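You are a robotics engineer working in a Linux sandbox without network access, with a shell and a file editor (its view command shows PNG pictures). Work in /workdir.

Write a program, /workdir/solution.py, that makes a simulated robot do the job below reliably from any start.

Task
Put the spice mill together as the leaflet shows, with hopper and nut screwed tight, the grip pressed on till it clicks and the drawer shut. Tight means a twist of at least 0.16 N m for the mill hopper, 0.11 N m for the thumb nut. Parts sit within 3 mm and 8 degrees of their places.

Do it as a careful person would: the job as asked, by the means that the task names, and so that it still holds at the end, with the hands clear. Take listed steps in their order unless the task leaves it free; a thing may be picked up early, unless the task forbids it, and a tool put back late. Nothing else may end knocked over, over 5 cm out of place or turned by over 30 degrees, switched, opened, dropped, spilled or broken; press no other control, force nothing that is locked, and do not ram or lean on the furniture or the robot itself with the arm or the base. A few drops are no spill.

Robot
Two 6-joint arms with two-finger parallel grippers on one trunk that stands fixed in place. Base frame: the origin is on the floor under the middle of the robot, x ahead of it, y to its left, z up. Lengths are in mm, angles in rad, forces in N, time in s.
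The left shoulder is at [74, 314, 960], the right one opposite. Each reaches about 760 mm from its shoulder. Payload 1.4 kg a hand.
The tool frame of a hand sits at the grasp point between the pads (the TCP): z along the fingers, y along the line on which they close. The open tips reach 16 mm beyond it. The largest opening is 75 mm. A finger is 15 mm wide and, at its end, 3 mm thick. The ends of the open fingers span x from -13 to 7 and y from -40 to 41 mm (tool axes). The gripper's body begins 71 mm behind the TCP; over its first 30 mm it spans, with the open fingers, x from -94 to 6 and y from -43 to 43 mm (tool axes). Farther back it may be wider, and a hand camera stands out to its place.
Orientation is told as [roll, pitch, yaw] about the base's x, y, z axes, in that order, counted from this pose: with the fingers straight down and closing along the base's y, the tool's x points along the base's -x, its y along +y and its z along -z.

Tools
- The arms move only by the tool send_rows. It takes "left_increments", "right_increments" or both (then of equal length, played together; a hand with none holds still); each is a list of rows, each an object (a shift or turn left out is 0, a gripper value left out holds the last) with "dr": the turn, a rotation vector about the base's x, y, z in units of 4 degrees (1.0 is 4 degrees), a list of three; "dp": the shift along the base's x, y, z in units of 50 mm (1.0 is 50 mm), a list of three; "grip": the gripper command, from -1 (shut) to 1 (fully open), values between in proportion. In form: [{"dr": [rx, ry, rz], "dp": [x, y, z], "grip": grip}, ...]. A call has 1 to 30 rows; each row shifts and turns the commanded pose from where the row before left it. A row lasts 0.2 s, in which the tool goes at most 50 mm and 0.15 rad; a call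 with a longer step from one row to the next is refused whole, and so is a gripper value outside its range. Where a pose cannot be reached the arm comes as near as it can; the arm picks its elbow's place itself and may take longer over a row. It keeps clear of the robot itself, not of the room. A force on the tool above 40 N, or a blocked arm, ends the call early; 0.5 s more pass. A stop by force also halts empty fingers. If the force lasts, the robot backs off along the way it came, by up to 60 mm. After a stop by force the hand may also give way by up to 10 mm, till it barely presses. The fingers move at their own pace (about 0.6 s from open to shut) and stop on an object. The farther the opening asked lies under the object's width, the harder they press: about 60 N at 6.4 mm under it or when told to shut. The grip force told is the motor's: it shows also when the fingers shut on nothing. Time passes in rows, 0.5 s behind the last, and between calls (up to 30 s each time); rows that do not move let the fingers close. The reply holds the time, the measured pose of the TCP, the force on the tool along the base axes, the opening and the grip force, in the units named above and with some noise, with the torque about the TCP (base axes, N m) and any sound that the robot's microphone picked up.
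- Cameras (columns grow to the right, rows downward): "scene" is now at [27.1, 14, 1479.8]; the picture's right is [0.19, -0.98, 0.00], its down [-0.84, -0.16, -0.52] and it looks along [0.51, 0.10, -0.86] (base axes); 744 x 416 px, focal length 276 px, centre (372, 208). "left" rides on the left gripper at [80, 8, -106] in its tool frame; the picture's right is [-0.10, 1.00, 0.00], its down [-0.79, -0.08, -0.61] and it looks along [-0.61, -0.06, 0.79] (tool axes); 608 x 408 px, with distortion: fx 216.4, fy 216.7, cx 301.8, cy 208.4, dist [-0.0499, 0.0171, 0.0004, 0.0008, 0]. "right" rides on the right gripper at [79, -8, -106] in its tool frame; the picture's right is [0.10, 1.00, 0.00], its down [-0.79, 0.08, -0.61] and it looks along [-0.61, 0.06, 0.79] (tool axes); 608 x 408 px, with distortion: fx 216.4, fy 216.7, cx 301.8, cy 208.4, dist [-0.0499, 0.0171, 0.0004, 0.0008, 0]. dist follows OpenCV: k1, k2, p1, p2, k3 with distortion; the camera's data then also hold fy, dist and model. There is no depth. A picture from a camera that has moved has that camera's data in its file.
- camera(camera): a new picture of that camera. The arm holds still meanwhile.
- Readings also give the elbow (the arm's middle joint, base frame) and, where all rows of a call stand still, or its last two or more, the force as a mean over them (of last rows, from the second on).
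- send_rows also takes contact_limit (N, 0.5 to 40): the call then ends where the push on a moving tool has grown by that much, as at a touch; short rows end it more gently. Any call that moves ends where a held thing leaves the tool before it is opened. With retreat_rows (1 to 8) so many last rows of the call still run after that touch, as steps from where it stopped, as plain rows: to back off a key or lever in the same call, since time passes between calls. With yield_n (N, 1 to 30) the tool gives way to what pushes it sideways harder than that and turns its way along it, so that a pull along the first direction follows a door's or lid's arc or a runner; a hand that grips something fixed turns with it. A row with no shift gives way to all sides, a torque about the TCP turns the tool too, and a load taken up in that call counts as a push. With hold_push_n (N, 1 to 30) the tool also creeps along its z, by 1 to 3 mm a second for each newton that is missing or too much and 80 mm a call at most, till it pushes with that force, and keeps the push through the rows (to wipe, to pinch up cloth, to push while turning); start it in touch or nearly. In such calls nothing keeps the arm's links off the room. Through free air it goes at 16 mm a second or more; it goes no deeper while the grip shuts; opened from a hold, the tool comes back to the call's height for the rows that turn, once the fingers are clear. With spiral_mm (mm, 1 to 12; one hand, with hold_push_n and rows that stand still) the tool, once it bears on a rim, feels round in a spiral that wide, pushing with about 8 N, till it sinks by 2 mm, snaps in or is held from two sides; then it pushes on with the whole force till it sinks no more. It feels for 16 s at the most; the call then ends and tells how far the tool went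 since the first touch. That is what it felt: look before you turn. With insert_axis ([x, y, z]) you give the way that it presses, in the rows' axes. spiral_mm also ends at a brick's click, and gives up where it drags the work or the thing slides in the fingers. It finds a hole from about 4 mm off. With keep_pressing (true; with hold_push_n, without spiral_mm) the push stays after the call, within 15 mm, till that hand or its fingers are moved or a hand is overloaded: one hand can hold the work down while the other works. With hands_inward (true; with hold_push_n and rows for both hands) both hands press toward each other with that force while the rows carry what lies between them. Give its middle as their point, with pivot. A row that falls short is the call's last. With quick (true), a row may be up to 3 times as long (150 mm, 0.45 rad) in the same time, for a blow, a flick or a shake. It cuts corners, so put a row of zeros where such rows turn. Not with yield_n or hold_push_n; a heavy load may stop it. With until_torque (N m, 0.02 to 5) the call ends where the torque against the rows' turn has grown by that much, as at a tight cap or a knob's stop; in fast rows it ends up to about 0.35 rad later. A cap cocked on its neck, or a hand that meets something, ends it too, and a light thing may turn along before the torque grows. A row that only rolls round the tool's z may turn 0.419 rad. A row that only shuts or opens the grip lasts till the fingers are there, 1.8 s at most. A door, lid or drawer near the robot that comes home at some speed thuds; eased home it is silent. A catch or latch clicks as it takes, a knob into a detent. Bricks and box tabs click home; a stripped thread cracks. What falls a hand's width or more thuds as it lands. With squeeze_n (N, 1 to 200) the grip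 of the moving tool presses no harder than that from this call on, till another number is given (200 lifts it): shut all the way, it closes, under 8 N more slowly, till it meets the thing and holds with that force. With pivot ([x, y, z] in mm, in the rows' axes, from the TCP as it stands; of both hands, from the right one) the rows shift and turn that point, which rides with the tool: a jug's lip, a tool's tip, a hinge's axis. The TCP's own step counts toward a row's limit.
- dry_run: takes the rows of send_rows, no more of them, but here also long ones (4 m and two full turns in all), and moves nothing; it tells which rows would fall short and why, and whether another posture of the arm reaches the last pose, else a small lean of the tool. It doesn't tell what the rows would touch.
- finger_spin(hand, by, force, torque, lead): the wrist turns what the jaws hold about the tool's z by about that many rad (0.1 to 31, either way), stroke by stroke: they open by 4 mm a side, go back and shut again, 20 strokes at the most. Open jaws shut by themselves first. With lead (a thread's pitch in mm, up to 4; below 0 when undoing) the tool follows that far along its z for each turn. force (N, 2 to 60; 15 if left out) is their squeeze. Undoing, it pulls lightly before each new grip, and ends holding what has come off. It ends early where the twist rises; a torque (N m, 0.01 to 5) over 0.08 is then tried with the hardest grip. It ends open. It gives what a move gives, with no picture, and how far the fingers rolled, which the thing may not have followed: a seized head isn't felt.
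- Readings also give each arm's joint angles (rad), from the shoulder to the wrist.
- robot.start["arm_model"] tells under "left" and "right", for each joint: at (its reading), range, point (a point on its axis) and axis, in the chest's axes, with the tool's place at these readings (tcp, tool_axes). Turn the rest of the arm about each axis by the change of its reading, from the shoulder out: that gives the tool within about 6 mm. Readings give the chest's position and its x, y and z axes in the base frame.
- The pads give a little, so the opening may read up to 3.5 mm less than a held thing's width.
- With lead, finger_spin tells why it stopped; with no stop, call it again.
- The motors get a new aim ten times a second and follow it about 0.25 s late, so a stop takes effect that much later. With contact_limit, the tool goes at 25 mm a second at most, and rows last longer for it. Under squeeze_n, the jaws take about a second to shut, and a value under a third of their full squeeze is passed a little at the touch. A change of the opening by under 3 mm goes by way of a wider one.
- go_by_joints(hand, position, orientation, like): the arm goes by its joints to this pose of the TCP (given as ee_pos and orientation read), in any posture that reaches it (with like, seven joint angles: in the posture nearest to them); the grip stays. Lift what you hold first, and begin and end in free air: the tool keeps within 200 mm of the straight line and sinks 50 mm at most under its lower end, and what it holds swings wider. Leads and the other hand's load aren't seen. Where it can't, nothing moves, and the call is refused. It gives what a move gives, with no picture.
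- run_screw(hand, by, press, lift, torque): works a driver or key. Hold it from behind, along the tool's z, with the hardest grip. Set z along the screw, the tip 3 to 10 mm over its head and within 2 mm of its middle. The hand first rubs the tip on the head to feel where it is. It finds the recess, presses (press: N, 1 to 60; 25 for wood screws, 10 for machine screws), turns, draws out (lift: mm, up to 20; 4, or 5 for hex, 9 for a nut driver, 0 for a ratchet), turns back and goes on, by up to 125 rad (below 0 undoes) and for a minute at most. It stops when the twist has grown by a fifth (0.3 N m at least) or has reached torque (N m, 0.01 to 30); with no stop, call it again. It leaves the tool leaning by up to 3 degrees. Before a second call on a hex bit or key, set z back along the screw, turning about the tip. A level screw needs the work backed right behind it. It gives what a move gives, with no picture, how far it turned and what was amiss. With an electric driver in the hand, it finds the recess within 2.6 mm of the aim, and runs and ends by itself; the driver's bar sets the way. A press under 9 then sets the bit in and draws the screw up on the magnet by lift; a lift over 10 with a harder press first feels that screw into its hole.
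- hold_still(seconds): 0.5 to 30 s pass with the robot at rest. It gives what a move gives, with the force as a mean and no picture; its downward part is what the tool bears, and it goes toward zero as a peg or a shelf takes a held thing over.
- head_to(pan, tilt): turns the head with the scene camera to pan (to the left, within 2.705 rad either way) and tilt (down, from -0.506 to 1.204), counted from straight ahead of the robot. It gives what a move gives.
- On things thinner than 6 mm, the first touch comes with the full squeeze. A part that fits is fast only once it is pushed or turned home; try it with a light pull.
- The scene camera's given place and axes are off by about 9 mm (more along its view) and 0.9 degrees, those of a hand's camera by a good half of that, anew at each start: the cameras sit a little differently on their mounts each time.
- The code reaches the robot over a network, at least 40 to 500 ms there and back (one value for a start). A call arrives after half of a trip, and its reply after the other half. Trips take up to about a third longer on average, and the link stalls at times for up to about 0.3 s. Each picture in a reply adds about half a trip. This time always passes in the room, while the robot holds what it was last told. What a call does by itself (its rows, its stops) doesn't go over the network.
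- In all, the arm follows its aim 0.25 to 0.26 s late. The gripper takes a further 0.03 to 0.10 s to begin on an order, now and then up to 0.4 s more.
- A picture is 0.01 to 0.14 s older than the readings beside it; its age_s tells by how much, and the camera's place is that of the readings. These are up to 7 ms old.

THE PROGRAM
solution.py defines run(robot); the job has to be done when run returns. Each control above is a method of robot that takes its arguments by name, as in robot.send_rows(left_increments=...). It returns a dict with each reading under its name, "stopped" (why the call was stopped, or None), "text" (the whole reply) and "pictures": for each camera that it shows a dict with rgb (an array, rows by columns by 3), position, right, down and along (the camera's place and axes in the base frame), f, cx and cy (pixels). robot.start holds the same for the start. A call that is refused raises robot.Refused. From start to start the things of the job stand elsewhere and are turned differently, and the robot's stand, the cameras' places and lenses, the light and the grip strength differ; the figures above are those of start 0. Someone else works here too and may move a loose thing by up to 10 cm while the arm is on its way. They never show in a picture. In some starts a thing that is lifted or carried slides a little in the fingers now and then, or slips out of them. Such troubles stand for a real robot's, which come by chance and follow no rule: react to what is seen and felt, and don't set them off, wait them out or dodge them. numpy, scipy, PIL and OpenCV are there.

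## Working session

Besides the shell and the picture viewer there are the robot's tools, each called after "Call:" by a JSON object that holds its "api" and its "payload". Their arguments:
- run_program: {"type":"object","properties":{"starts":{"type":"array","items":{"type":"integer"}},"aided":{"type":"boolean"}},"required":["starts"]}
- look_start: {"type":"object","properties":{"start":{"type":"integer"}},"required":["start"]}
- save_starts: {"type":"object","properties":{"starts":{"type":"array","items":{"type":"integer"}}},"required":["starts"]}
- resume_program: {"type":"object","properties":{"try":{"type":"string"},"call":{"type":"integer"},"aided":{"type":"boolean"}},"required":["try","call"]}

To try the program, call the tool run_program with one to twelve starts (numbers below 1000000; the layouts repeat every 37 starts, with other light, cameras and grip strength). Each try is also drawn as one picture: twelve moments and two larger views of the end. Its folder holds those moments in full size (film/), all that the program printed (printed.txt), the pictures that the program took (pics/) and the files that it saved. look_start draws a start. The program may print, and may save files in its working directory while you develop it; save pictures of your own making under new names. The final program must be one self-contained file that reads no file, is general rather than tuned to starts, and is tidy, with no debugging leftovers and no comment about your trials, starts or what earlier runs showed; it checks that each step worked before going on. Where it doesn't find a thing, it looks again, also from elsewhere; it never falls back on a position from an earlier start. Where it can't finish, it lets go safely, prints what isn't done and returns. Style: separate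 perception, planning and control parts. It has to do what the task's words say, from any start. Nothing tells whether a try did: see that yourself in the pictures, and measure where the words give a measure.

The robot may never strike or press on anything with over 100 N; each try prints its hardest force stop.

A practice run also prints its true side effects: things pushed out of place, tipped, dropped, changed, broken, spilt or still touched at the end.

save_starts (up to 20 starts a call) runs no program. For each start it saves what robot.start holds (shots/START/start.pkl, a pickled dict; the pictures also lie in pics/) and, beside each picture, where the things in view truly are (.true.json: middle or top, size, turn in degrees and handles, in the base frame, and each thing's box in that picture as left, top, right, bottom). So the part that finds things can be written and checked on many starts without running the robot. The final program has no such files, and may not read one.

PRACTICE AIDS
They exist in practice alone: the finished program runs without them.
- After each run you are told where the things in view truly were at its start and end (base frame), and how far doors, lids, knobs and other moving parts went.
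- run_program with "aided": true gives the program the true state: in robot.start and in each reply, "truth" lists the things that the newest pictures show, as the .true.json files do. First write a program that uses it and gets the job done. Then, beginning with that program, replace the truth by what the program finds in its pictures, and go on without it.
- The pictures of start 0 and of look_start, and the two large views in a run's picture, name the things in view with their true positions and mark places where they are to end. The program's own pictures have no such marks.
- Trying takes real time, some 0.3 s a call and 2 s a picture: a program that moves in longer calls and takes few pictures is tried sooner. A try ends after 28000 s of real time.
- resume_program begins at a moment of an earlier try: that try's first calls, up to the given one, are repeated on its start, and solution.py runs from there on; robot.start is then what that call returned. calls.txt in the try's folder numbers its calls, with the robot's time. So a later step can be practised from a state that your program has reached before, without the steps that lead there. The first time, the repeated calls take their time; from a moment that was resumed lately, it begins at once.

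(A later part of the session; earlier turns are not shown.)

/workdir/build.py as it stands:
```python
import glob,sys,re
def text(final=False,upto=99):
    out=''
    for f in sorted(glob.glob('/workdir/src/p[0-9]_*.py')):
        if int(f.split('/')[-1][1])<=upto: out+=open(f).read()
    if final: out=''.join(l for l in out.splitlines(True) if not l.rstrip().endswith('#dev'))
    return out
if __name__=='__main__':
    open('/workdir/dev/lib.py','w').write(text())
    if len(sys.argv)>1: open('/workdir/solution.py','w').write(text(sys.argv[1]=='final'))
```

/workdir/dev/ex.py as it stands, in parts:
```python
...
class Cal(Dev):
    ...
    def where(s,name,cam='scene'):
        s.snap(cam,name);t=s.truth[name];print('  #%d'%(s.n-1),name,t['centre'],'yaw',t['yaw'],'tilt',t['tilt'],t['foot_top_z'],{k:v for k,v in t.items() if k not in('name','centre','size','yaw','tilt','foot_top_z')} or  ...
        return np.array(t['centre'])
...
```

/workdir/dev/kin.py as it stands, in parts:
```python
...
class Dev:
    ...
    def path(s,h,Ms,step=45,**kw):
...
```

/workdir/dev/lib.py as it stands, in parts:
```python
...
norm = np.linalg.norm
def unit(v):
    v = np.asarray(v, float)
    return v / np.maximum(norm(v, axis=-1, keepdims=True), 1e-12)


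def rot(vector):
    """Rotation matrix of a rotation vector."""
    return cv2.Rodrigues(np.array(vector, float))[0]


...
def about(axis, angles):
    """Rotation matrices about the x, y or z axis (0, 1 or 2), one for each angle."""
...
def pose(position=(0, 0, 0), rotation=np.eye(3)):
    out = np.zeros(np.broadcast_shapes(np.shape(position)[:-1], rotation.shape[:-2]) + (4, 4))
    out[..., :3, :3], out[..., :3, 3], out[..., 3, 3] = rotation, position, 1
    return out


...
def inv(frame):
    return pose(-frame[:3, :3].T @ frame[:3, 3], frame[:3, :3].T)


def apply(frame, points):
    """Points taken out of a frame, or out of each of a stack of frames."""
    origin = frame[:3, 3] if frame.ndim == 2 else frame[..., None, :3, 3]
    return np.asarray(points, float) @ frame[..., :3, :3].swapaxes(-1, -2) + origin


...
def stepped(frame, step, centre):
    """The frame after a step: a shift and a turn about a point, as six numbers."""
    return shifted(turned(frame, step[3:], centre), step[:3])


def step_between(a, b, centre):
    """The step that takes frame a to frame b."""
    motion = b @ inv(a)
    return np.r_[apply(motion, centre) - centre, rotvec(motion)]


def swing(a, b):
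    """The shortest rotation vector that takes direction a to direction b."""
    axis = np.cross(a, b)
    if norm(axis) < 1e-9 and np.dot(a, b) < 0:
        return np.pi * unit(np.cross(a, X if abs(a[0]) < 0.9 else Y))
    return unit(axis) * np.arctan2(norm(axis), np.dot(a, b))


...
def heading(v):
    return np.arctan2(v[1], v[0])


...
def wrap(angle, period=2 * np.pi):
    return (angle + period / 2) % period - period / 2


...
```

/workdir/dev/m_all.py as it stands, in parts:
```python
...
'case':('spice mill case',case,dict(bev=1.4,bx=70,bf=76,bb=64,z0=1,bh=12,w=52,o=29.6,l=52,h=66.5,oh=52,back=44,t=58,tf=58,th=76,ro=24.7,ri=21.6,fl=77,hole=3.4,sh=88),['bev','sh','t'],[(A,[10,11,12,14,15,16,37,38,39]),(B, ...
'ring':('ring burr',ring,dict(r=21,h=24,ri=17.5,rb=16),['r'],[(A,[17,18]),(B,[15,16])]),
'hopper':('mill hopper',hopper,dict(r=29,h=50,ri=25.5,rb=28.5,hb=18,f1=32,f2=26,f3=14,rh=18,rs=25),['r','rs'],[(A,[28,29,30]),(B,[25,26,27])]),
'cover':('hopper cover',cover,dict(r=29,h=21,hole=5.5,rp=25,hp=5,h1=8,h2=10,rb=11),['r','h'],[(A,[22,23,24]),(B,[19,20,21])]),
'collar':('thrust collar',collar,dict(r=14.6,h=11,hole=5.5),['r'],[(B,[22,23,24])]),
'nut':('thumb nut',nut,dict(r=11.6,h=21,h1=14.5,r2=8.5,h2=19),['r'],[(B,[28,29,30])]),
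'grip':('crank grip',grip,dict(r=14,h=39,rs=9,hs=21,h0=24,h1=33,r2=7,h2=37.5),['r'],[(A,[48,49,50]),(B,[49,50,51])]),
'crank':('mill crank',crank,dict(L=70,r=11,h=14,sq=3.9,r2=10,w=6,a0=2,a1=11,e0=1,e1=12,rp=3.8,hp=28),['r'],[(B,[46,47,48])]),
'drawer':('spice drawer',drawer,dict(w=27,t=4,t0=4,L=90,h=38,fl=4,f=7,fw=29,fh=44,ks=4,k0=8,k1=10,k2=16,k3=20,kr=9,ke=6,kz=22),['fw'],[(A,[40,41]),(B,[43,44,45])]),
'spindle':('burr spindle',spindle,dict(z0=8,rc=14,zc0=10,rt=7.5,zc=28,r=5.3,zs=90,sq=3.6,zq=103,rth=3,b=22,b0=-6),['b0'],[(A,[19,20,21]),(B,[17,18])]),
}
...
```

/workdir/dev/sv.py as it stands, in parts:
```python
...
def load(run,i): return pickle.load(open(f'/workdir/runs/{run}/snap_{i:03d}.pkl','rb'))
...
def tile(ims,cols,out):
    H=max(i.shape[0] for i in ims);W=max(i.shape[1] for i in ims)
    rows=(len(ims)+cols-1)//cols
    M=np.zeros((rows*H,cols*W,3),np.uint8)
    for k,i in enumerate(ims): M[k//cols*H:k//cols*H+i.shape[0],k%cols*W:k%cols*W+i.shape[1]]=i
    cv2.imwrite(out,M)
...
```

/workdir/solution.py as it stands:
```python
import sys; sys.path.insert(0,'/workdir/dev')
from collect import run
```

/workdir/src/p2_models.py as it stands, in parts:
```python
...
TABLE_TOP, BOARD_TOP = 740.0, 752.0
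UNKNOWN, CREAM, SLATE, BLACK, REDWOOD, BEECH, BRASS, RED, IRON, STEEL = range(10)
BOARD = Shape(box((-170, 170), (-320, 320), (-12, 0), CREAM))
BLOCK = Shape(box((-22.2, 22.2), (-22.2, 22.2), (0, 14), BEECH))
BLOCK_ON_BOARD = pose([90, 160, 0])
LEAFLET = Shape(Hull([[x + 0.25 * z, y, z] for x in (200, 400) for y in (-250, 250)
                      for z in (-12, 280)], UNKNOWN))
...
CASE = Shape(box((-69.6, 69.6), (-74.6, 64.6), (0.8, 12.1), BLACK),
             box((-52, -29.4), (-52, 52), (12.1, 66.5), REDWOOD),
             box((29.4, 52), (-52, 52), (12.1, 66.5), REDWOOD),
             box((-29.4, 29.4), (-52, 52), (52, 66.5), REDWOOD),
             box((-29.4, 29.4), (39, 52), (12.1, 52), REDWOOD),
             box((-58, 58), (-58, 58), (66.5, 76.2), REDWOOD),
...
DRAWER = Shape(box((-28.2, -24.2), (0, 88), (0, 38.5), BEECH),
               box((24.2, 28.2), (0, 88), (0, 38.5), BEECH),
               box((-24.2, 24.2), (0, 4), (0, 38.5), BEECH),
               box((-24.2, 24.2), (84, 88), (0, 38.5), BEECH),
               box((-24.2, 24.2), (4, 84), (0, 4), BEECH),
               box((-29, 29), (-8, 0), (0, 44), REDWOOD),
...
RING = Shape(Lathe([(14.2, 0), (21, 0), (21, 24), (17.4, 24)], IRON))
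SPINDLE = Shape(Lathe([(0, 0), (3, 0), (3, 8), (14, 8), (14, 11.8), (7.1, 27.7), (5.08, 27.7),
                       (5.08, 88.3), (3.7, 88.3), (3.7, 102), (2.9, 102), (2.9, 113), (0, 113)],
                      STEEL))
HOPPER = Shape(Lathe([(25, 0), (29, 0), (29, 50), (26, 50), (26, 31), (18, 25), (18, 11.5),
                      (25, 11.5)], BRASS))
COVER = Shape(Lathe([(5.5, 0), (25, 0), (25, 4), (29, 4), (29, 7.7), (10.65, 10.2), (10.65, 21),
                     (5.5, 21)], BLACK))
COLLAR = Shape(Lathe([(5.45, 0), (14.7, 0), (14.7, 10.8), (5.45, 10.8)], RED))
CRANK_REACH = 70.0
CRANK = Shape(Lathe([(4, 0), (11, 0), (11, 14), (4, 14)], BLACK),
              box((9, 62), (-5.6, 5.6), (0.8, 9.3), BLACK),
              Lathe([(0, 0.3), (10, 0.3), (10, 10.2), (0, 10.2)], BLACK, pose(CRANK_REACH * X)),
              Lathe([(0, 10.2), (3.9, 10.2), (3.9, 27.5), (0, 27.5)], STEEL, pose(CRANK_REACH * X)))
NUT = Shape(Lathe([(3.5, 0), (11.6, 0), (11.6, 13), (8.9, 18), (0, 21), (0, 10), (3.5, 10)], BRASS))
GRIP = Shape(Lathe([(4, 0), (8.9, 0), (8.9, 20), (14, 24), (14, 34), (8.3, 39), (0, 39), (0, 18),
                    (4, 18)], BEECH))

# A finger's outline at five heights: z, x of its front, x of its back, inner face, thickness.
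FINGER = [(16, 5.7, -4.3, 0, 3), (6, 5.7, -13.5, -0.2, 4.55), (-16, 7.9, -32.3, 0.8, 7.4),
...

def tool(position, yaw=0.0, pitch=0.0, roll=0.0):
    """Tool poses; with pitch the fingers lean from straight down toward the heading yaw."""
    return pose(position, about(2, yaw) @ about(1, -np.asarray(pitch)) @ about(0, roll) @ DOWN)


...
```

View /workdir/v/a.png

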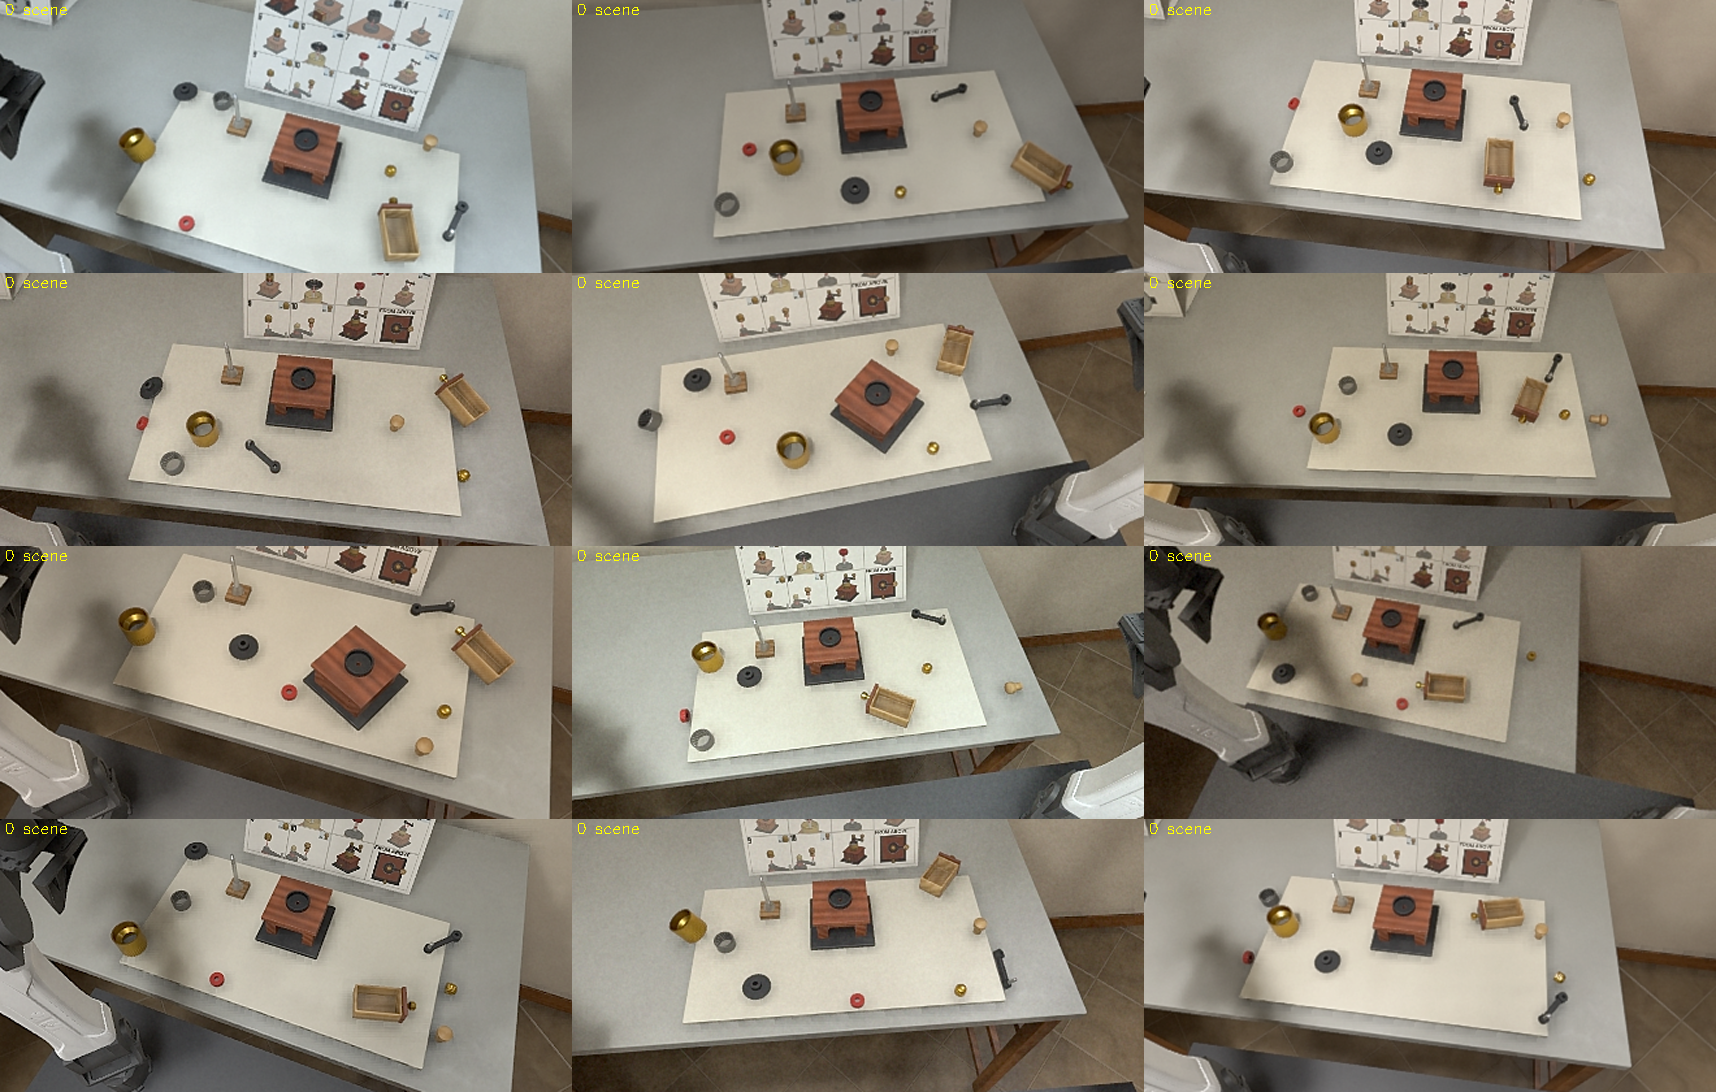

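View /workdir/v/b.png

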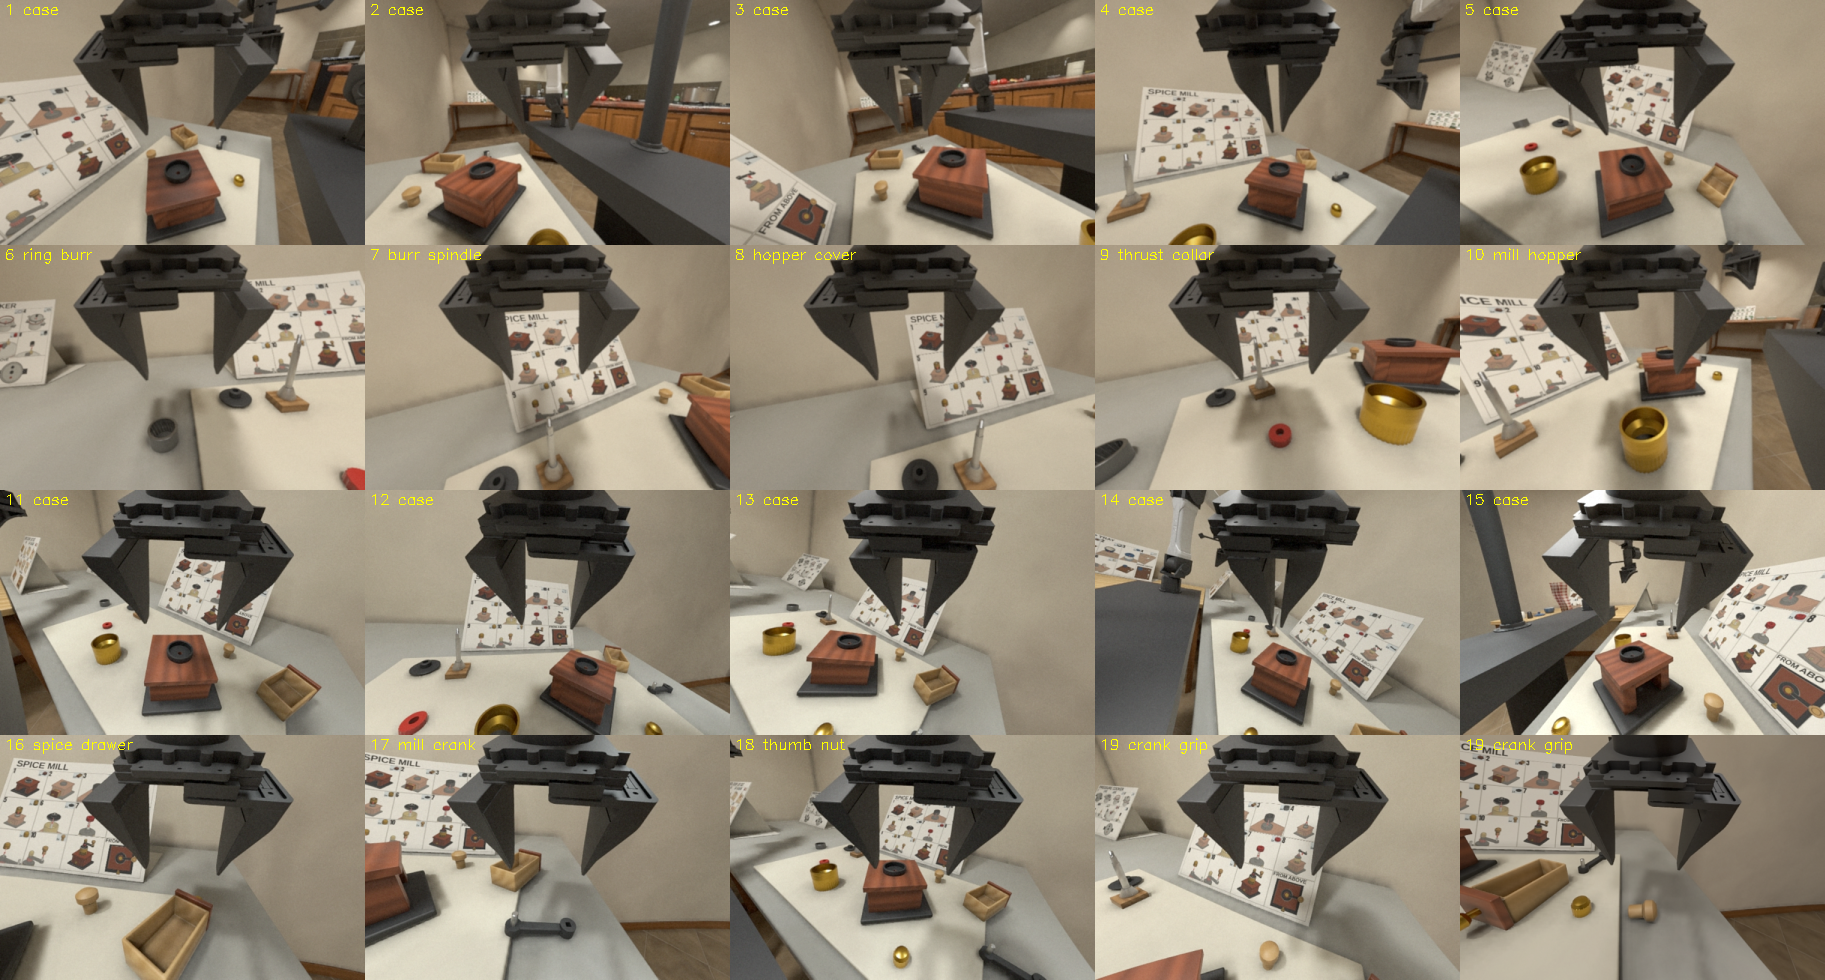

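```bash
cd /workdir; python3 - <<'E'
s=open('src/p2_models.py').read()
s=s.replace('''# A finger's outline at five''','''
@dataclass(eq=False)
class Hold:
    """A way to pinch a part: the point between the pads, and how far up the fingers it lies."""
    point: tuple
    width: float
    depth: float
    spins: tuple = (0.0, np.pi)
    cost: float = 0.0
    spare: float = 9.0


@dataclass(eq=False)
class Part:
    """A loose part.  `rolls` are the turns about its x in which it can also lie."""
    name: str
    shape: Shape
    seat: np.ndarray
    entry: float
    holds: tuple
    rolls: tuple
    is_round: bool = True


ACROSS = (-np.pi / 2, np.pi / 2)
# `seat` is a part's place in the case's frame; from `entry` above that on it is guided.
drawer = Part("drawer", DRAWER, pose([0, -51.5, 12.3]), 0,
              (Hold((0, 8, 26), 56.4, 6, ACROSS), Hold((0, 28, 26), 56.4, 6, ACROSS, 0.3),
               Hold((0, 48, 26), 56.4, 6, ACROSS, 0.4), Hold((0, 72, 26), 56.4, 6, ACROSS, 1.0),
               Hold((0, -2, 38), 12, 12, cost=1.5), Hold((0, 86, 30), 4, 8, cost=2.0)),
              (np.pi,), False)
ring = Part("ring burr", RING, pose(76.3 * Z), 12, (Hold((0, 0, 19), 42, 10),), (np.pi / 2,))
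spindle = Part("spindle", SPINDLE, pose(68.3 * Z), 32, (Hold((0, 0, 70), 10.2, 4),), (1.68,))
hopper = Part("hopper", HOPPER, pose(77 * Z), 104, (Hold((0, 0, 38), 58, 4),), (np.pi / 2, np.pi))
cover = Part("cover", COVER, pose(122.5 * Z), 59, (Hold((0, 0, 17), 21.3, 11),), (2.5,))
collar = Part("collar", COLLAR, pose(143.3 * Z), 38, (Hold((0, 0, 7), 29.4, 11),), (np.pi / 2,))
crank = Part("crank", CRANK, pose(156.3 * Z), 25,
             (Hold((20, 0, 6), 11.2, 11), Hold((40, 0, 6), 11.2, 11, cost=0.5),
              Hold((0, 0, 8), 22, 11, tuple(np.radians([-120, -90, -60, 60, 90, 120])), 0.6)),
             (-2.2, 2.2), False)
nut = Part("thumb nut", NUT, pose(170 * Z), 12, (Hold((0, 0, 9), 23.2, 11),), (np.pi / 2, np.pi))
grip = Part("grip", GRIP, pose([CRANK_REACH, 0, 164]), 20, (Hold((0, 0, 29), 28, 6),), (1.36, np.pi))
PARTS = (drawer, ring, spindle, hopper, cover, collar, crank, nut, grip)

# A finger's outline at five''')
open('src/p2_models.py','w').write(s)
E
cat > src/p3_perception.py <<'E'


# ======================================================================================
# Perception
# ======================================================================================

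# Each material's colour relative to the board: log brightness, redness and blueness,
# then the spread of these three.
PALETTE = {
    CREAM: (-0.15, 0.00, 0.00, 0.25, 0.03, 0.04),
    SLATE: (-0.50, -0.05, 0.08, 0.25, 0.03, 0.04),
    BLACK: (-1.50, -0.05, 0.12, 0.35, 0.07, 0.08),
    REDWOOD: (-0.90, 0.50, -0.10, 0.35, 0.12, 0.10),
    BEECH: (-0.55, 0.20, -0.30, 0.35, 0.07, 0.10),
    BRASS: (-0.80, 0.20, -0.90, 0.50, 0.10, 0.30),
    RED: (-0.90, 0.95, 0.05, 0.30, 0.20, 0.10),
    IRON: (-0.95, -0.03, 0.08, 0.30, 0.04, 0.05),
    STEEL: (-0.45, -0.02, 0.04, 0.30, 0.04, 0.05),
}


def colour_features(rgb, white):
    logs = np.log(rgb / white + 0.03)
    return np.stack([logs.mean(-1), logs[..., 0] - logs[..., 1], logs[..., 2] - logs[..., 1]], -1)


def camera_frame(picture):
    axes = np.array([picture["right"], picture["down"], picture["along"]], float).T
    return pose(picture["position"], Rotation.from_matrix(axes).as_matrix())


class View:
    """A picture, the pose it was taken from, and the parts of the robot that stand in it."""

    def __init__(self, picture):
        self.rgb = np.asarray(picture["rgb"], np.float32)
        self.given = self.frame = camera_frame(picture)
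        self.focal = np.array([picture["f"], picture.get("fy", picture["f"])])
        self.centre = np.array([picture["cx"], picture["cy"]])
        self.lens = np.array(picture.get("dist", np.zeros(5)), float)
        self.own_hand, self.balls = [], np.zeros((0, 4))
        self.white = self.likeness = None

    def seen_from(self, frame):
        other = copy.copy(self)
        other.frame = frame
        return other

    def project(self, points):
        """Pixels of points in the camera's frame."""
        x, y = np.moveaxis(points[..., :2] / np.maximum(points[..., 2:], 1e-3), -1, 0)
        k1, k2, p1, p2, _ = self.lens
        r = x * x + y * y
        gain = 1 + r * (k1 + k2 * r)
        return self.centre + self.focal * np.stack([x * gain + 2 * p1 * x * y + p2 * (r + 2 * x * x),
                                                    y * gain + 2 * p2 * x * y + p1 * (r + 2 * y * y)], -1)

    def rays(self, pixels):
        matrix = np.array([[self.focal[0], 0, self.centre[0]], [0, self.focal[1], self.centre[1]], Z])
        flat = cv2.undistortPoints(pixels.reshape(-1, 1, 2).astype(float), matrix, self.lens)[:, 0]
        return unit(np.c_[flat, np.ones(len(flat))])

    def inside(self, pixels, border=3):
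        return ((pixels > border) & (pixels < np.array(self.rgb.shape[1::-1]) - 1 - border)).all(-1)

    def cast(self, things, rays):
        back = inv(self.frame)
        return cast([(shape, back @ frame) for shape, frame in things] + self.own_hand, rays)

    def open_to(self, points, others):
        """Which points, in the camera's frame, are in the picture with nothing before them."""
        seen = self.inside(self.project(points))
        rays, ranges = unit(points[seen]), norm(points[seen], axis=-1)
        clear = self.cast(others, rays)[0] > ranges
        for *centre, radius in self.balls:
            along = rays @ centre
            clear &= (np.dot(centre, centre) - along ** 2 > radius ** 2) | (along < 0) | (along > ranges)
        seen[seen] = clear
        return seen

    @staticmethod
    def sample(image, pixels, method=cv2.INTER_LINEAR):
        grid = pixels.astype(np.float32).reshape(len(pixels), -1, 2)
        values = cv2.remap(image, grid, None, method, borderMode=cv2.BORDER_REPLICATE)
        return values.reshape(pixels.shape[:-1] + image.shape[2:])

    def balance(self, board, usual=None):
        """Takes the board as white, and rates every pixel's likeness to each material."""
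        grid = np.mgrid[-160:161:10, -310:311:10, 0:1].reshape(3, -1).T
        points = apply(inv(self.frame) @ board, grid)
        pixels = self.project(points[self.open_to(points, [])])
        self.white = usual
        if len(pixels) > 150 or usual is None:
            colours = self.sample(self.rgb, pixels) if len(pixels) else self.rgb.reshape(-1, 3)
            ranked = colours[np.argsort(colours.sum(1))]
            self.white = np.median(ranked[len(ranked) * 6 // 10:], axis=0)
        features = colour_features(cv2.GaussianBlur(self.rgb, (0, 0), 0.6), self.white)
        odds = np.full((len(PALETTE) + 1,) + features.shape[:2], 0.3, np.float32)
        for material, row in PALETTE.items():
            mean, spread = np.float32(row).reshape(2, 3)
            odds[material] = (1 + (((features - mean) / spread) ** 2).sum(-1) / 5) ** -4 / spread.prod()
        self.likeness = odds / odds.max(0)


def spread(shift, turn, axes=np.eye(3), lever=(0, 0, 0)):
    """Covariance of a step: shifts and turns along these axes, the turns about a point that
    lies `lever` short of the thing's middle."""
    mixing = np.kron(np.eye(2), axes)
    mixing[:3, 3:] = np.cross(axes.T, lever).T
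    return mixing * np.r_[shift * np.ones(3), turn * np.ones(3)] ** 2 @ mixing.T


def outline(view, shape, frame, others):
    """Visible edge points of a thing: places in the camera's frame, pixels, normals in the
    picture, and the materials on both sides."""
    relative = inv(view.frame) @ frame
    pixel = norm(apply(relative, shape.middle)) / view.focal[0]
    spacing = max(2.5 * pixel, shape.radius / 25)
    edges = [edge for solid in shape.solids for edge in solid.edges(inv(relative)[:3, 3], spacing)]
    points = apply(relative, np.vstack([edge[0] for edge in edges]))
    tangents = np.vstack([edge[1] for edge in edges]) @ relative[:3, :3].T
    things = [(shape, frame)] + others
    seen = view.open_to(points - 0.4 * unit(points), things)
    points, pixels = points[seen], view.project(points[seen])
    if not len(points):
        return points, pixels, pixels, np.zeros((2, 0), int)
    normals = unit(view.project(points + 0.1 * tangents[seen]) - pixels)[:, ::-1] * [1, -1]
    sides = view.cast(things, view.rays(np.vstack([pixels - 0.8 * normals, pixels + 0.8 * normals])))
    depth, facing, material, owner = (side.reshape(2, len(points), -1).squeeze(-1) if side.ndim == 1
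                                      else side.reshape(2, -1, 3) for side in sides)
    depth = np.minimum(depth, 1e6)
    real = ((material[0] != material[1]) | ((facing[0] * facing[1]).sum(1) < 0.8)
            | (abs(depth[0] - depth[1]) > 4 + 3 * pixel)) & (owner == 0).any(0)
    real &= ~((owner > 0) & (depth < norm(points, axis=1) + 1)).any(0)
    real &= (owner[0] == owner[1]) | (material[0] != material[1])
    return points[real], pixels[real], normals[real], material[:, real]


def edge_peaks(view, pixels, normals, materials, reach):
    """Along each normal: where the picture has edges, and how well each suits the materials."""
    steps = np.arange(-reach - 3, reach + 3.01, 0.5)
    line = pixels[:, None] + steps[:, None] * normals[:, None]
    aside = normals[:, None, ::-1] * [1, -1]
    profile = sum(view.sample(view.rgb, line + k * aside, cv2.INTER_CUBIC) for k in (-1, 0, 1)) / 3
    profile = ndimage.gaussian_filter1d(profile, 1.0, axis=1)
    slope = norm(profile[:, 2:] - profile[:, :-2], axis=2) / np.sqrt(3)
    before, here, after = slope[:, 3:-5], slope[:, 4:-4], slope[:, 5:-3]
    strength = (here / (0.04 * profile[:, 5:-5].mean(2) + 2.5)) ** 2
    weight = np.where((here > before) & (here >= after), strength / (1 + strength), 0)
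    weight *= np.minimum(1, 2 * here / (here.max(1, keepdims=True) + 1e-6))
    width, height = np.array(view.rgb.shape[1::-1]) - 1
    columns, rows = np.moveaxis(np.clip(line.round().astype(int), 0, [width, height]), -1, 0)
    for material, part in zip(materials, (np.s_[:, 1:-9], np.s_[:, 9:-1])):
        like = view.likeness[material[:, None], rows, columns][part]
        weight *= np.where(material[:, None] == UNKNOWN, 1, 0.3 + 0.7 * like)
    finer = 0.25 * (before - after) / np.minimum(before - 2 * here + after, -1e-6)
    return steps[5:-5] + np.clip(finer, -0.5, 0.5), weight


@dataclass
class Fit:
    """A thing's pose; `support` is the share of its edges that the pictures bear out."""
    frame: np.ndarray
    support: float = 0.0
    information: np.ndarray = None
    score: float = 0.0


def refine(sights, frame, covariance, widths=(3, 2, 1.3, 0.9, 0.8), floor=None):
    """Draws a pose onto the edges in the pictures.  `sights` are (view, shape, other things);
    the pose keeps to its prior covariance and, if given, stays standing on the floor height."""
    start, prior, body = frame, np.linalg.inv(covariance + 1e-9 * np.eye(6)), sights[0][1]
    support, information = 0.0, np.zeros((6, 6))
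    for width in widths:
        middle, found = apply(frame, body.middle), []
        for view, shape, others in sights:
            points, pixels, normals, materials = outline(view, shape, frame, others)
            if len(points):
                slope = np.stack([((view.project(points + 0.01 * axis) - pixels) * normals).sum(1)
                                  for axis in view.frame[:3, :3]], 1) / 0.01
                found.append((np.c_[slope, np.cross(apply(view.frame, points) - middle, slope)],
                              *edge_peaks(view, pixels, normals, materials, int(2.5 * width + 1.5))))
        if sum(len(rows) for rows, _, _ in found) < 8:
            return Fit(frame, 0.0, np.zeros((6, 6)))
        rows, offsets, weights = (np.vstack(column) for column in zip(*found))
        held, pull = prior.copy(), -prior @ step_between(start, frame, apply(start, body.middle))
        if floor is not None:
            held[2, 2] += 0.5
            pull[2] += 0.5 * (floor - apply(frame, body.corners)[:, 2].min())
        step = np.zeros(6)
        for _ in range(6):
            near = weights * np.exp(-0.5 * ((offsets - (rows @ step)[:, None]) / width) ** 2)
            total = near.sum(1) + 1e-9
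            trust = total / (total + 0.12)
            weighted = rows.T * trust / (3 * width ** 2)
            information = weighted @ rows
            step = np.linalg.solve(information + held, weighted @ ((near * offsets).sum(1) / total) + pull)
        frame, support = stepped(frame, step, middle), trust.mean()
    return Fit(frame, support, information)


class Window:
    """A small upright picture cut out around a point, to be matched with drawings of a thing."""
    HALF, SLIDE = 20, 10

    def __init__(self, view, shape, point, others, slide=SLIDE):
        self.view, self.shape, self.slide = view, shape, slide
        self.point = apply(inv(view.frame), point)
        self.cell = shape.radius / (self.HALF - 3)
        axes = rot(swing(Z, unit(self.point)))
        down, right = np.mgrid[-self.HALF - slide:self.HALF + slide + 1,
                               -self.HALF - slide:self.HALF + slide + 1] * self.cell
        self.grid = self.point + right[..., None] * axes[:, 0] + down[..., None] * axes[:, 1]
        self.others, pixels = others, view.project(self.grid)
        self.like = {m: view.sample(view.likeness[m], pixels) for m in shape.materials}
        rays = unit(self.grid.reshape(-1, 3))
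        depth, _, material, _ = view.cast(others, rays)
        behind = np.isfinite(depth) & np.isin(material, shape.materials)
        clear = view.open_to(rays * norm(self.point), others) & ~behind
        self.clear = clear.reshape(down.shape).astype(np.float32)
        self.any = np.max(list(self.like.values()), axis=0) * self.clear

    def match(self, frame):
        """Overlap of the thing's drawing with its colours, and the pose slid to the best one."""
        size, inner = 2 * self.HALF + 1, slice(self.slide, self.slide + 2 * self.HALF + 1)
        drawn = cast([(self.shape, inv(self.view.frame) @ frame)],
                     unit(self.grid[inner, inner].reshape(-1, 3)))[2].reshape(size, size)
        body = (drawn > 0).astype(np.float32)
        band = cv2.dilate(body, np.ones((7, 7), np.uint8)) - body

        def summed(image, mask):
            return cv2.matchTemplate(image, mask.astype(np.float32), cv2.TM_CCORR)

        inside = sum(summed(like * self.clear, drawn == m) for m, like in self.like.items())
        area = 0.8 * summed(self.clear, body) + 0.2 * body.sum()
        overlap = inside / (area + summed(self.any, band) + 1)
        row, column = np.unravel_index(overlap.argmax(), overlap.shape)
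        ray = unit(self.view.frame[:3, :3] @ self.grid[row + self.HALF, column + self.HALF])
        return overlap[row, column], ray


def overlap(view, shape, frame, others):
    return Window(view, shape, apply(frame, shape.middle), others, 1).match(frame)[0]


def standing(shape, rotation, eye, ray, floor):
    """The pose with this rotation that stands on the floor and has its middle on the ray."""
    height = floor + ((shape.middle - shape.corners) @ rotation[2]).max()
    return pose(eye + ray * (height - eye[2]) / min(ray[2], -0.05) - rotation @ shape.middle, rotation)


def board_edge(board, point):
    """How far a point lies outside the board's nearest edge, and that edge's outward direction."""
    local = apply(inv(board), point)[:2]
    beyond = abs(local) - BOARD.high[:2]
    axis = beyond.argmax()
    return beyond[axis], board[:3, axis] * np.sign(local[axis])


def ways_to_lie(part, board, point):
    """Rotations in which a part may lie here: with the floor, the play in its tilt, and odds."""
    beyond, outward = board_edge(board, point)
    yaws = np.arange(24) * np.pi / 12
    upright = [np.eye(3)] if part.is_round else list(about(2, yaws))
    floor = BOARD_TOP if beyond < 0 else TABLE_TOP
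    ways = [(rotation, floor, 0.004, 1.0) for rotation in upright]
    for roll in part.rolls:
        headings = yaws[:1] if part.is_round and roll == np.pi else yaws[::2]
        ways += [(about(2, yaw) @ about(0, roll), floor, 0.04, 0.9) for yaw in headings]
    if -8 < beyond < part.shape.radius:
        tilts = (0.2, 0.45, 0.75) + part.rolls[:part.is_round] if part is not drawer else (0.18,)
        ways += [(rot(tilt * np.cross(Z, outward)) @ rotation, TABLE_TOP, 0.12, 0.96)
                 for tilt in tilts for rotation in upright]
        ways += [(rotation, TABLE_TOP + BOARD_TOP - floor, 0.004, 0.98) for rotation in upright]
    return ways


def blobs(view, shape, near, reach, others, count):
    """Places around a point where the thing's main colour gathers in about its size."""
    cell = max(3.0, shape.radius / 8)
    across = np.arange(-reach, reach + cell, cell)
    grid = pose()[:3, 3] + near * [1, 1, 0] + (BOARD_TOP + shape.middle[2] - 3) * Z
    grid = grid + across[:, None, None] * X + across[:, None] * Y
    points = apply(inv(view.frame), grid)
    clear = view.open_to(points.reshape(-1, 3), others).reshape(grid.shape[:2]) & (grid[..., 0] > 130)
    colour = max(shape.solids, key=lambda solid: np.prod(np.ptp(solid.corners, axis=0))).material
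    like = view.sample(view.likeness[colour], view.project(points)) * clear
    size = 0.45 * np.prod(shape.high - shape.low) ** (1 / 3) / cell
    gathered = ndimage.gaussian_filter(like, size) - ndimage.gaussian_filter(like, 2.5 * size)
    peaks = (gathered == ndimage.maximum_filter(gathered, int(2 * size) + 1)) & clear
    peaks &= gathered > max(0.03, 0.25 * gathered.max())
    return grid[peaks][np.argsort(-gathered[peaks])[:count]]


def detect(view, shape, ways, near, reach, others, count=4):
    """Searches a thing that lies within reach of a point; `ways(point)` says how it may lie."""
    eye, guesses = view.frame[:3, 3], []
    for point in blobs(view, shape, near, reach, others, count):
        window, ray = Window(view, shape, point, others), unit(point - eye)
        for rotation, floor, play, odds in ways(point):
            value, slid = window.match(standing(shape, rotation, eye, ray, floor))
            guesses.append((value * odds, standing(shape, rotation, eye, slid, floor), floor, play, odds))
    guesses.sort(key=lambda guess: -guess[0])
    best = None
    for value, frame, floor, play, odds in guesses[:8]:
        if value > 0.7 * guesses[0][0]:
            fit = refine([(view, shape, others)], frame, spread(6, (play, play, 0.2)), floor=floor)
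            fit.score = odds * np.sqrt(fit.support * overlap(view, shape, fit.frame, others))
            fit.floor, fit.play = floor, play
            if best is None or fit.score > best.score:
                best = fit
    return best


def find_board(view):
    """The board is the bright rectangle of known size on the table."""
    cell = 4.0
    grid = np.moveaxis(np.mgrid[40:900:cell, -750:850:cell, BOARD_TOP:BOARD_TOP + 1][..., 0], 0, -1)
    bright = np.log(view.sample(view.rgb.mean(2), view.project(apply(inv(view.frame), grid))) + 10)
    slopes = np.array(np.gradient(ndimage.gaussian_filter(bright, 1.5)))
    slopes /= norm(slopes, axis=0) + 0.01
    offsets = np.moveaxis(np.mgrid[-100:101, -100:101, 0:1][..., 0], 0, -1) * cell
    best = (-np.inf, None)
    for yaw in np.radians(np.arange(-30, 31, 1.5)):
        inside = (abs(offsets @ about(2, yaw))[..., :2] < BOARD.high[:2]).all(-1).astype(float)
        votes = sum(cv2.filter2D(slope, -1, kernel, borderType=cv2.BORDER_CONSTANT)
                    for slope, kernel in zip(slopes, np.gradient(inside)))
        if votes.max() > best[0]:
            best = (votes.max(), pose(grid.reshape(-1, 3)[votes.argmax()], about(2, yaw)))
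    view.balance(best[1])
    return refine([(view, BOARD, [])], best[1], spread(10, 0.015), (4, 3, 2, 1.3, 0.9))


def levelled(frame, height=BOARD_TOP):
    return pose([*frame[:2, 3], height], about(2, heading(frame[:3, 0])))
E
python3 build.py; cat > dev/data.py <<'E'
from lib import *
import pickle,glob,os,time
from sv import load,tile
np.set_printoptions(precision=2,suppress=True,linewidth=170)
RUNS=sorted(os.path.basename(p) for p in glob.glob('/workdir/runs/025_start*'))
NAMES={'spice drawer':drawer,'ring burr':ring,'burr spindle':spindle,'mill hopper':hopper,'hopper cover':cover,'thrust collar':collar,'mill crank':crank,'thumb nut':nut,'crank grip':grip}
def snaps(run): return [load(run,i) for i in range(len(glob.glob(f'/workdir/runs/{run}/snap_*.pkl')))]
def draw(view,things,size=None,crop=True,pad=10,gamma=0.7):
    U=[outline(view,s,f,[])[1] for s,f in things];A=np.vstack(U+[np.zeros((0,2))])
    if crop and len(A): lo=np.maximum(A.min(0)-pad,0).astype(int);hi=(A.max(0)+pad).astype(int)
    else: lo=np.zeros(2,int);hi=np.array(view.rgb.shape[1::-1])
    im=view.rgb[lo[1]:hi[1],lo[0]:hi[0],::-1];sc=size/max(im.shape[:2]) if size else 1
    im=(255*(im/255)**gamma).astype(np.uint8);im=cv2.resize(im,None,fx=sc,fy=sc,interpolation=cv2.INTER_CUBIC if sc>1 else cv2.INTER_AREA)
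    for u in (A-lo+0.5)*sc-0.5: cv2.circle(im,tuple((u*16).astype(int)),12,(0,255,0),-1,cv2.LINE_AA,4)
    return im[::-1,::-1].copy() if view.lens.any() else im
def label(im,t):
    cv2.putText(im,t,(2,12),0,0.42,(0,0,0),3);cv2.putText(im,t,(2,12),0,0.42,(0,255,255),1);return im
E
cat > dev/t_scene.py <<'E'
from data import *
ims=[]
for run in RUNS:
    d=load(run,0);v=View(d['pic']);t=time.time();b=find_board(v);board=levelled(b.frame);v.frame=board@inv(b.frame)@v.frame
    ways=lambda p:[(R,BOARD_TOP,0.004,1) for R in about(2,np.arange(24)*np.pi/12)]
    c=detect(v,CASE,ways,board[:3,3],330,[(LEAFLET,board)],2)
    T=d['truth']['spice mill case'];off=apply(c.frame,CASE.middle)-T['centre']
    s='%s board %.2f case %.2f %s %.1f |'%(run[9:],b.support,c.score,off[:2],wrap(np.degrees(heading(c.frame[:3,0]))-T['yaw'],360))
    things=[(LEAFLET,board),(CASE,c.frame),(BLOCK,board@BLOCK_ON_BOARD),(SPINDLE,board@BLOCK_ON_BOARD@pose(6*Z))]
    for p in(drawer,hopper,crank,cover,ring,collar,nut,grip):
        f=detect(v,p.shape,lambda x:ways_to_lie(p,board,x),board[:3,3],500,things)
        T=[d['truth'][n] for n in NAMES if NAMES[n] is p][0]
        if f is None: s+=' %s NONE'%p.name[:3];continue
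        things.append((p.shape,f.frame));e=norm((apply(f.frame,p.shape.middle)-T['centre']-off)[:2])
        s+=' %s %.2f %.0f t%.0f/%.0f'%(p.name[:3],f.score,e,np.degrees(np.arccos(f.frame[2,2])),T['tilt'])+('!!!' if e>10 else '')
    print(s,'%.1fs'%(time.time()-t));ims.append(draw(v,things[1:]+[(BOARD,board)],620))
tile(ims,3,'../v/a.png')
E
cd dev; OMP_NUM_THREADS=1 python3 t_scene.py
```

```text
37 board 0.79 case 0.79 [-4.97 18.2 ] 0.3 | dra 0.48 306 t0/0!!! hop 0.75 4 t16/16 cra 0.44 256 t0/0!!! cov 0.77 15 t0/0!!! rin 0.74 4 t0/0 col 0.72 3 t0/0 thu 0.63 343 t0/0!!! gri 0.81 2 t0/0 6.5s
39 board 0.83 case 0.79 [-9.41 -0.99] -0.5 | dra 0.51 232 t0/13!!! hop 0.51 369 t89/0!!! cra 0.55 2 t0/0 cov 0.48 476 t0/0!!! rin 0.58 236 t0/0!!! col 0.63 5 t90/0 thu 0.66 263 t0/0!!! gri 0.80 2 t0/0 4.8s
43 board 0.86 case 0.78 [6.68 1.58] 0.3 | dra 0.83 1 t0/0 hop 0.72 1 t0/0 cra 0.43 486 t0/0!!! cov 0.55 307 t0/0!!! rin 0.62 212 t0/0!!! col 0.68 3 t42/33 thu 0.63 149 t0/0!!! gri 0.80 3 t0/0 4.4s
44 board 0.85 case 0.81 [ 4.26 -2.87] -0.2 | dra 0.58 198 t0/10!!! hop 0.72 2 t0/0 cra 0.47 352 t0/0!!! cov 0.75 2 t21/20 rin 0.54 133 t91/0!!! col 0.68 1 t45/43 thu 0.76 3 t0/0 gri 0.83 1 t0/0 5.5s
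46 board 0.84 case 0.79 [ 7.63 11.15] -0.4 | dra 0.85 10 t0/0 hop 0.61 2 t0/0 cra 0.44 723 t0/8!!! cov 0.62 395 t0/0!!! rin 0.66 119 t0/26!!! col 0.70 2 t0/0 thu 0.61 0 t0/0 gri 0.81 3 t0/0 5.2s
47 board 0.85 case 0.76 [-6.2   4.53] -0.8 | dra 0.82 3 t0/0 hop 0.71 4 t0/0 cra 0.47 763 t0/0!!! cov 0.64 366 t0/0!!! rin 0.59 197 t89/0!!! col 0.70 5 t0/0 thu 0.65 767 t0/0!!! gri 0.74 6 t78/78 5.2s
48 board 0.83 case 0.27 [-271.5   338.86] -81.0 | dra 0.53 266 t0/10!!! hop 0.79 438 t0/0!!! cra 0.48 299 t0/0!!! cov 0.67 642 t0/0!!! rin 0.63 496 t0/0!!! col 0.75 439 t0/0!!! thu 0.65 462 t0/0!!! gri 0.56 302 t0/0!!! 5.0s
51 board 0.86 case 0.78 [  4.83 -11.35] -1.7 | dra 0.55 165 t0/0!!! hop 0.77 7 t0/0 cra 0.51 469 t0/0!!! cov 0.59 369 t143/0!!! rin 0.67 175 t0/0!!! col 0.58 10 t91/90 thu 0.65 255 t0/0!!! gri 0.69 274 t0/78!!! 4.5s
54 board 0.83 case 0.75 [10.46 11.82] 0.6 | dra 0.56 369 t0/0!!! hop 0.76 10 t0/0!!! cra 0.44 443 t0/0!!! cov 0.68 307 t0/0!!! rin 0.58 377 t90/0!!! col 0.54 5 t91/0 thu 0.68 9 t0/180 gri 0.67 177 t0/0!!! 4.5s
60 board 0.83 case 0.82 [1.12 8.85] 1.0 | dra 0.87 3 t0/0 hop 0.79 8 t0/0 cra 0.44 651 t0/0!!! cov 0.82 6 t0/0 rin 0.74 5 t0/0 col 0.77 4 t0/0 thu 0.76 8 t0/90 gri 0.81 7 t0/0 5.3s
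62 board 0.81 case 0.79 [15.04 -2.45] -0.3 | dra 0.57 426 t0/0!!! hop 0.76 2 t23/22 cra 0.47 288 t0/38!!! cov 0.62 347 t0/0!!! rin 0.70 2 t0/0 col 0.71 4 t0/0 thu 0.66 147 t0/0!!! gri 0.82 3 t0/0 5.1s
68 board 0.83 case 0.78 [13.45 -4.59] -0.5 | dra 0.53 350 t0/0!!! hop 0.72 2 t0/0 cra 0.45 629 t0/17!!! cov 0.53 247 t0/0!!! rin 0.77 3 t0/0 col 0.50 4 t91/90 thu 0.59 165 t0/90!!! gri 0.55 200 t0/0!!! 6.2s
```

```bash
cd /workdir; cat > dev/t_like.py <<'E'
from data import *
COL=np.array([(255,0,255),(230,255,255),(170,170,170),(0,0,0),(30,50,140),(110,180,230),(0,220,255),(0,0,255),(160,80,0),(255,200,100)],np.uint8)
ims=[]
for run in RUNS[:6]:
    d=load(run,0);v=View(d['pic']);b=find_board(v);ims.append(COL[v.likeness.argmax(0)][60:360,60:680]);print(v.white)
tile(ims,3,'../v/b.png')
E
cd dev; OMP_NUM_THREADS=1 python3 t_like.py
```

```text
[211.43 222.   215.62]
[157.14 150.98 135.66]
[218.13 208.26 186.74]
[187.52 176.72 156.3 ]
[211.18 201.42 177.04]
[184.48 171.61 144.21]
```

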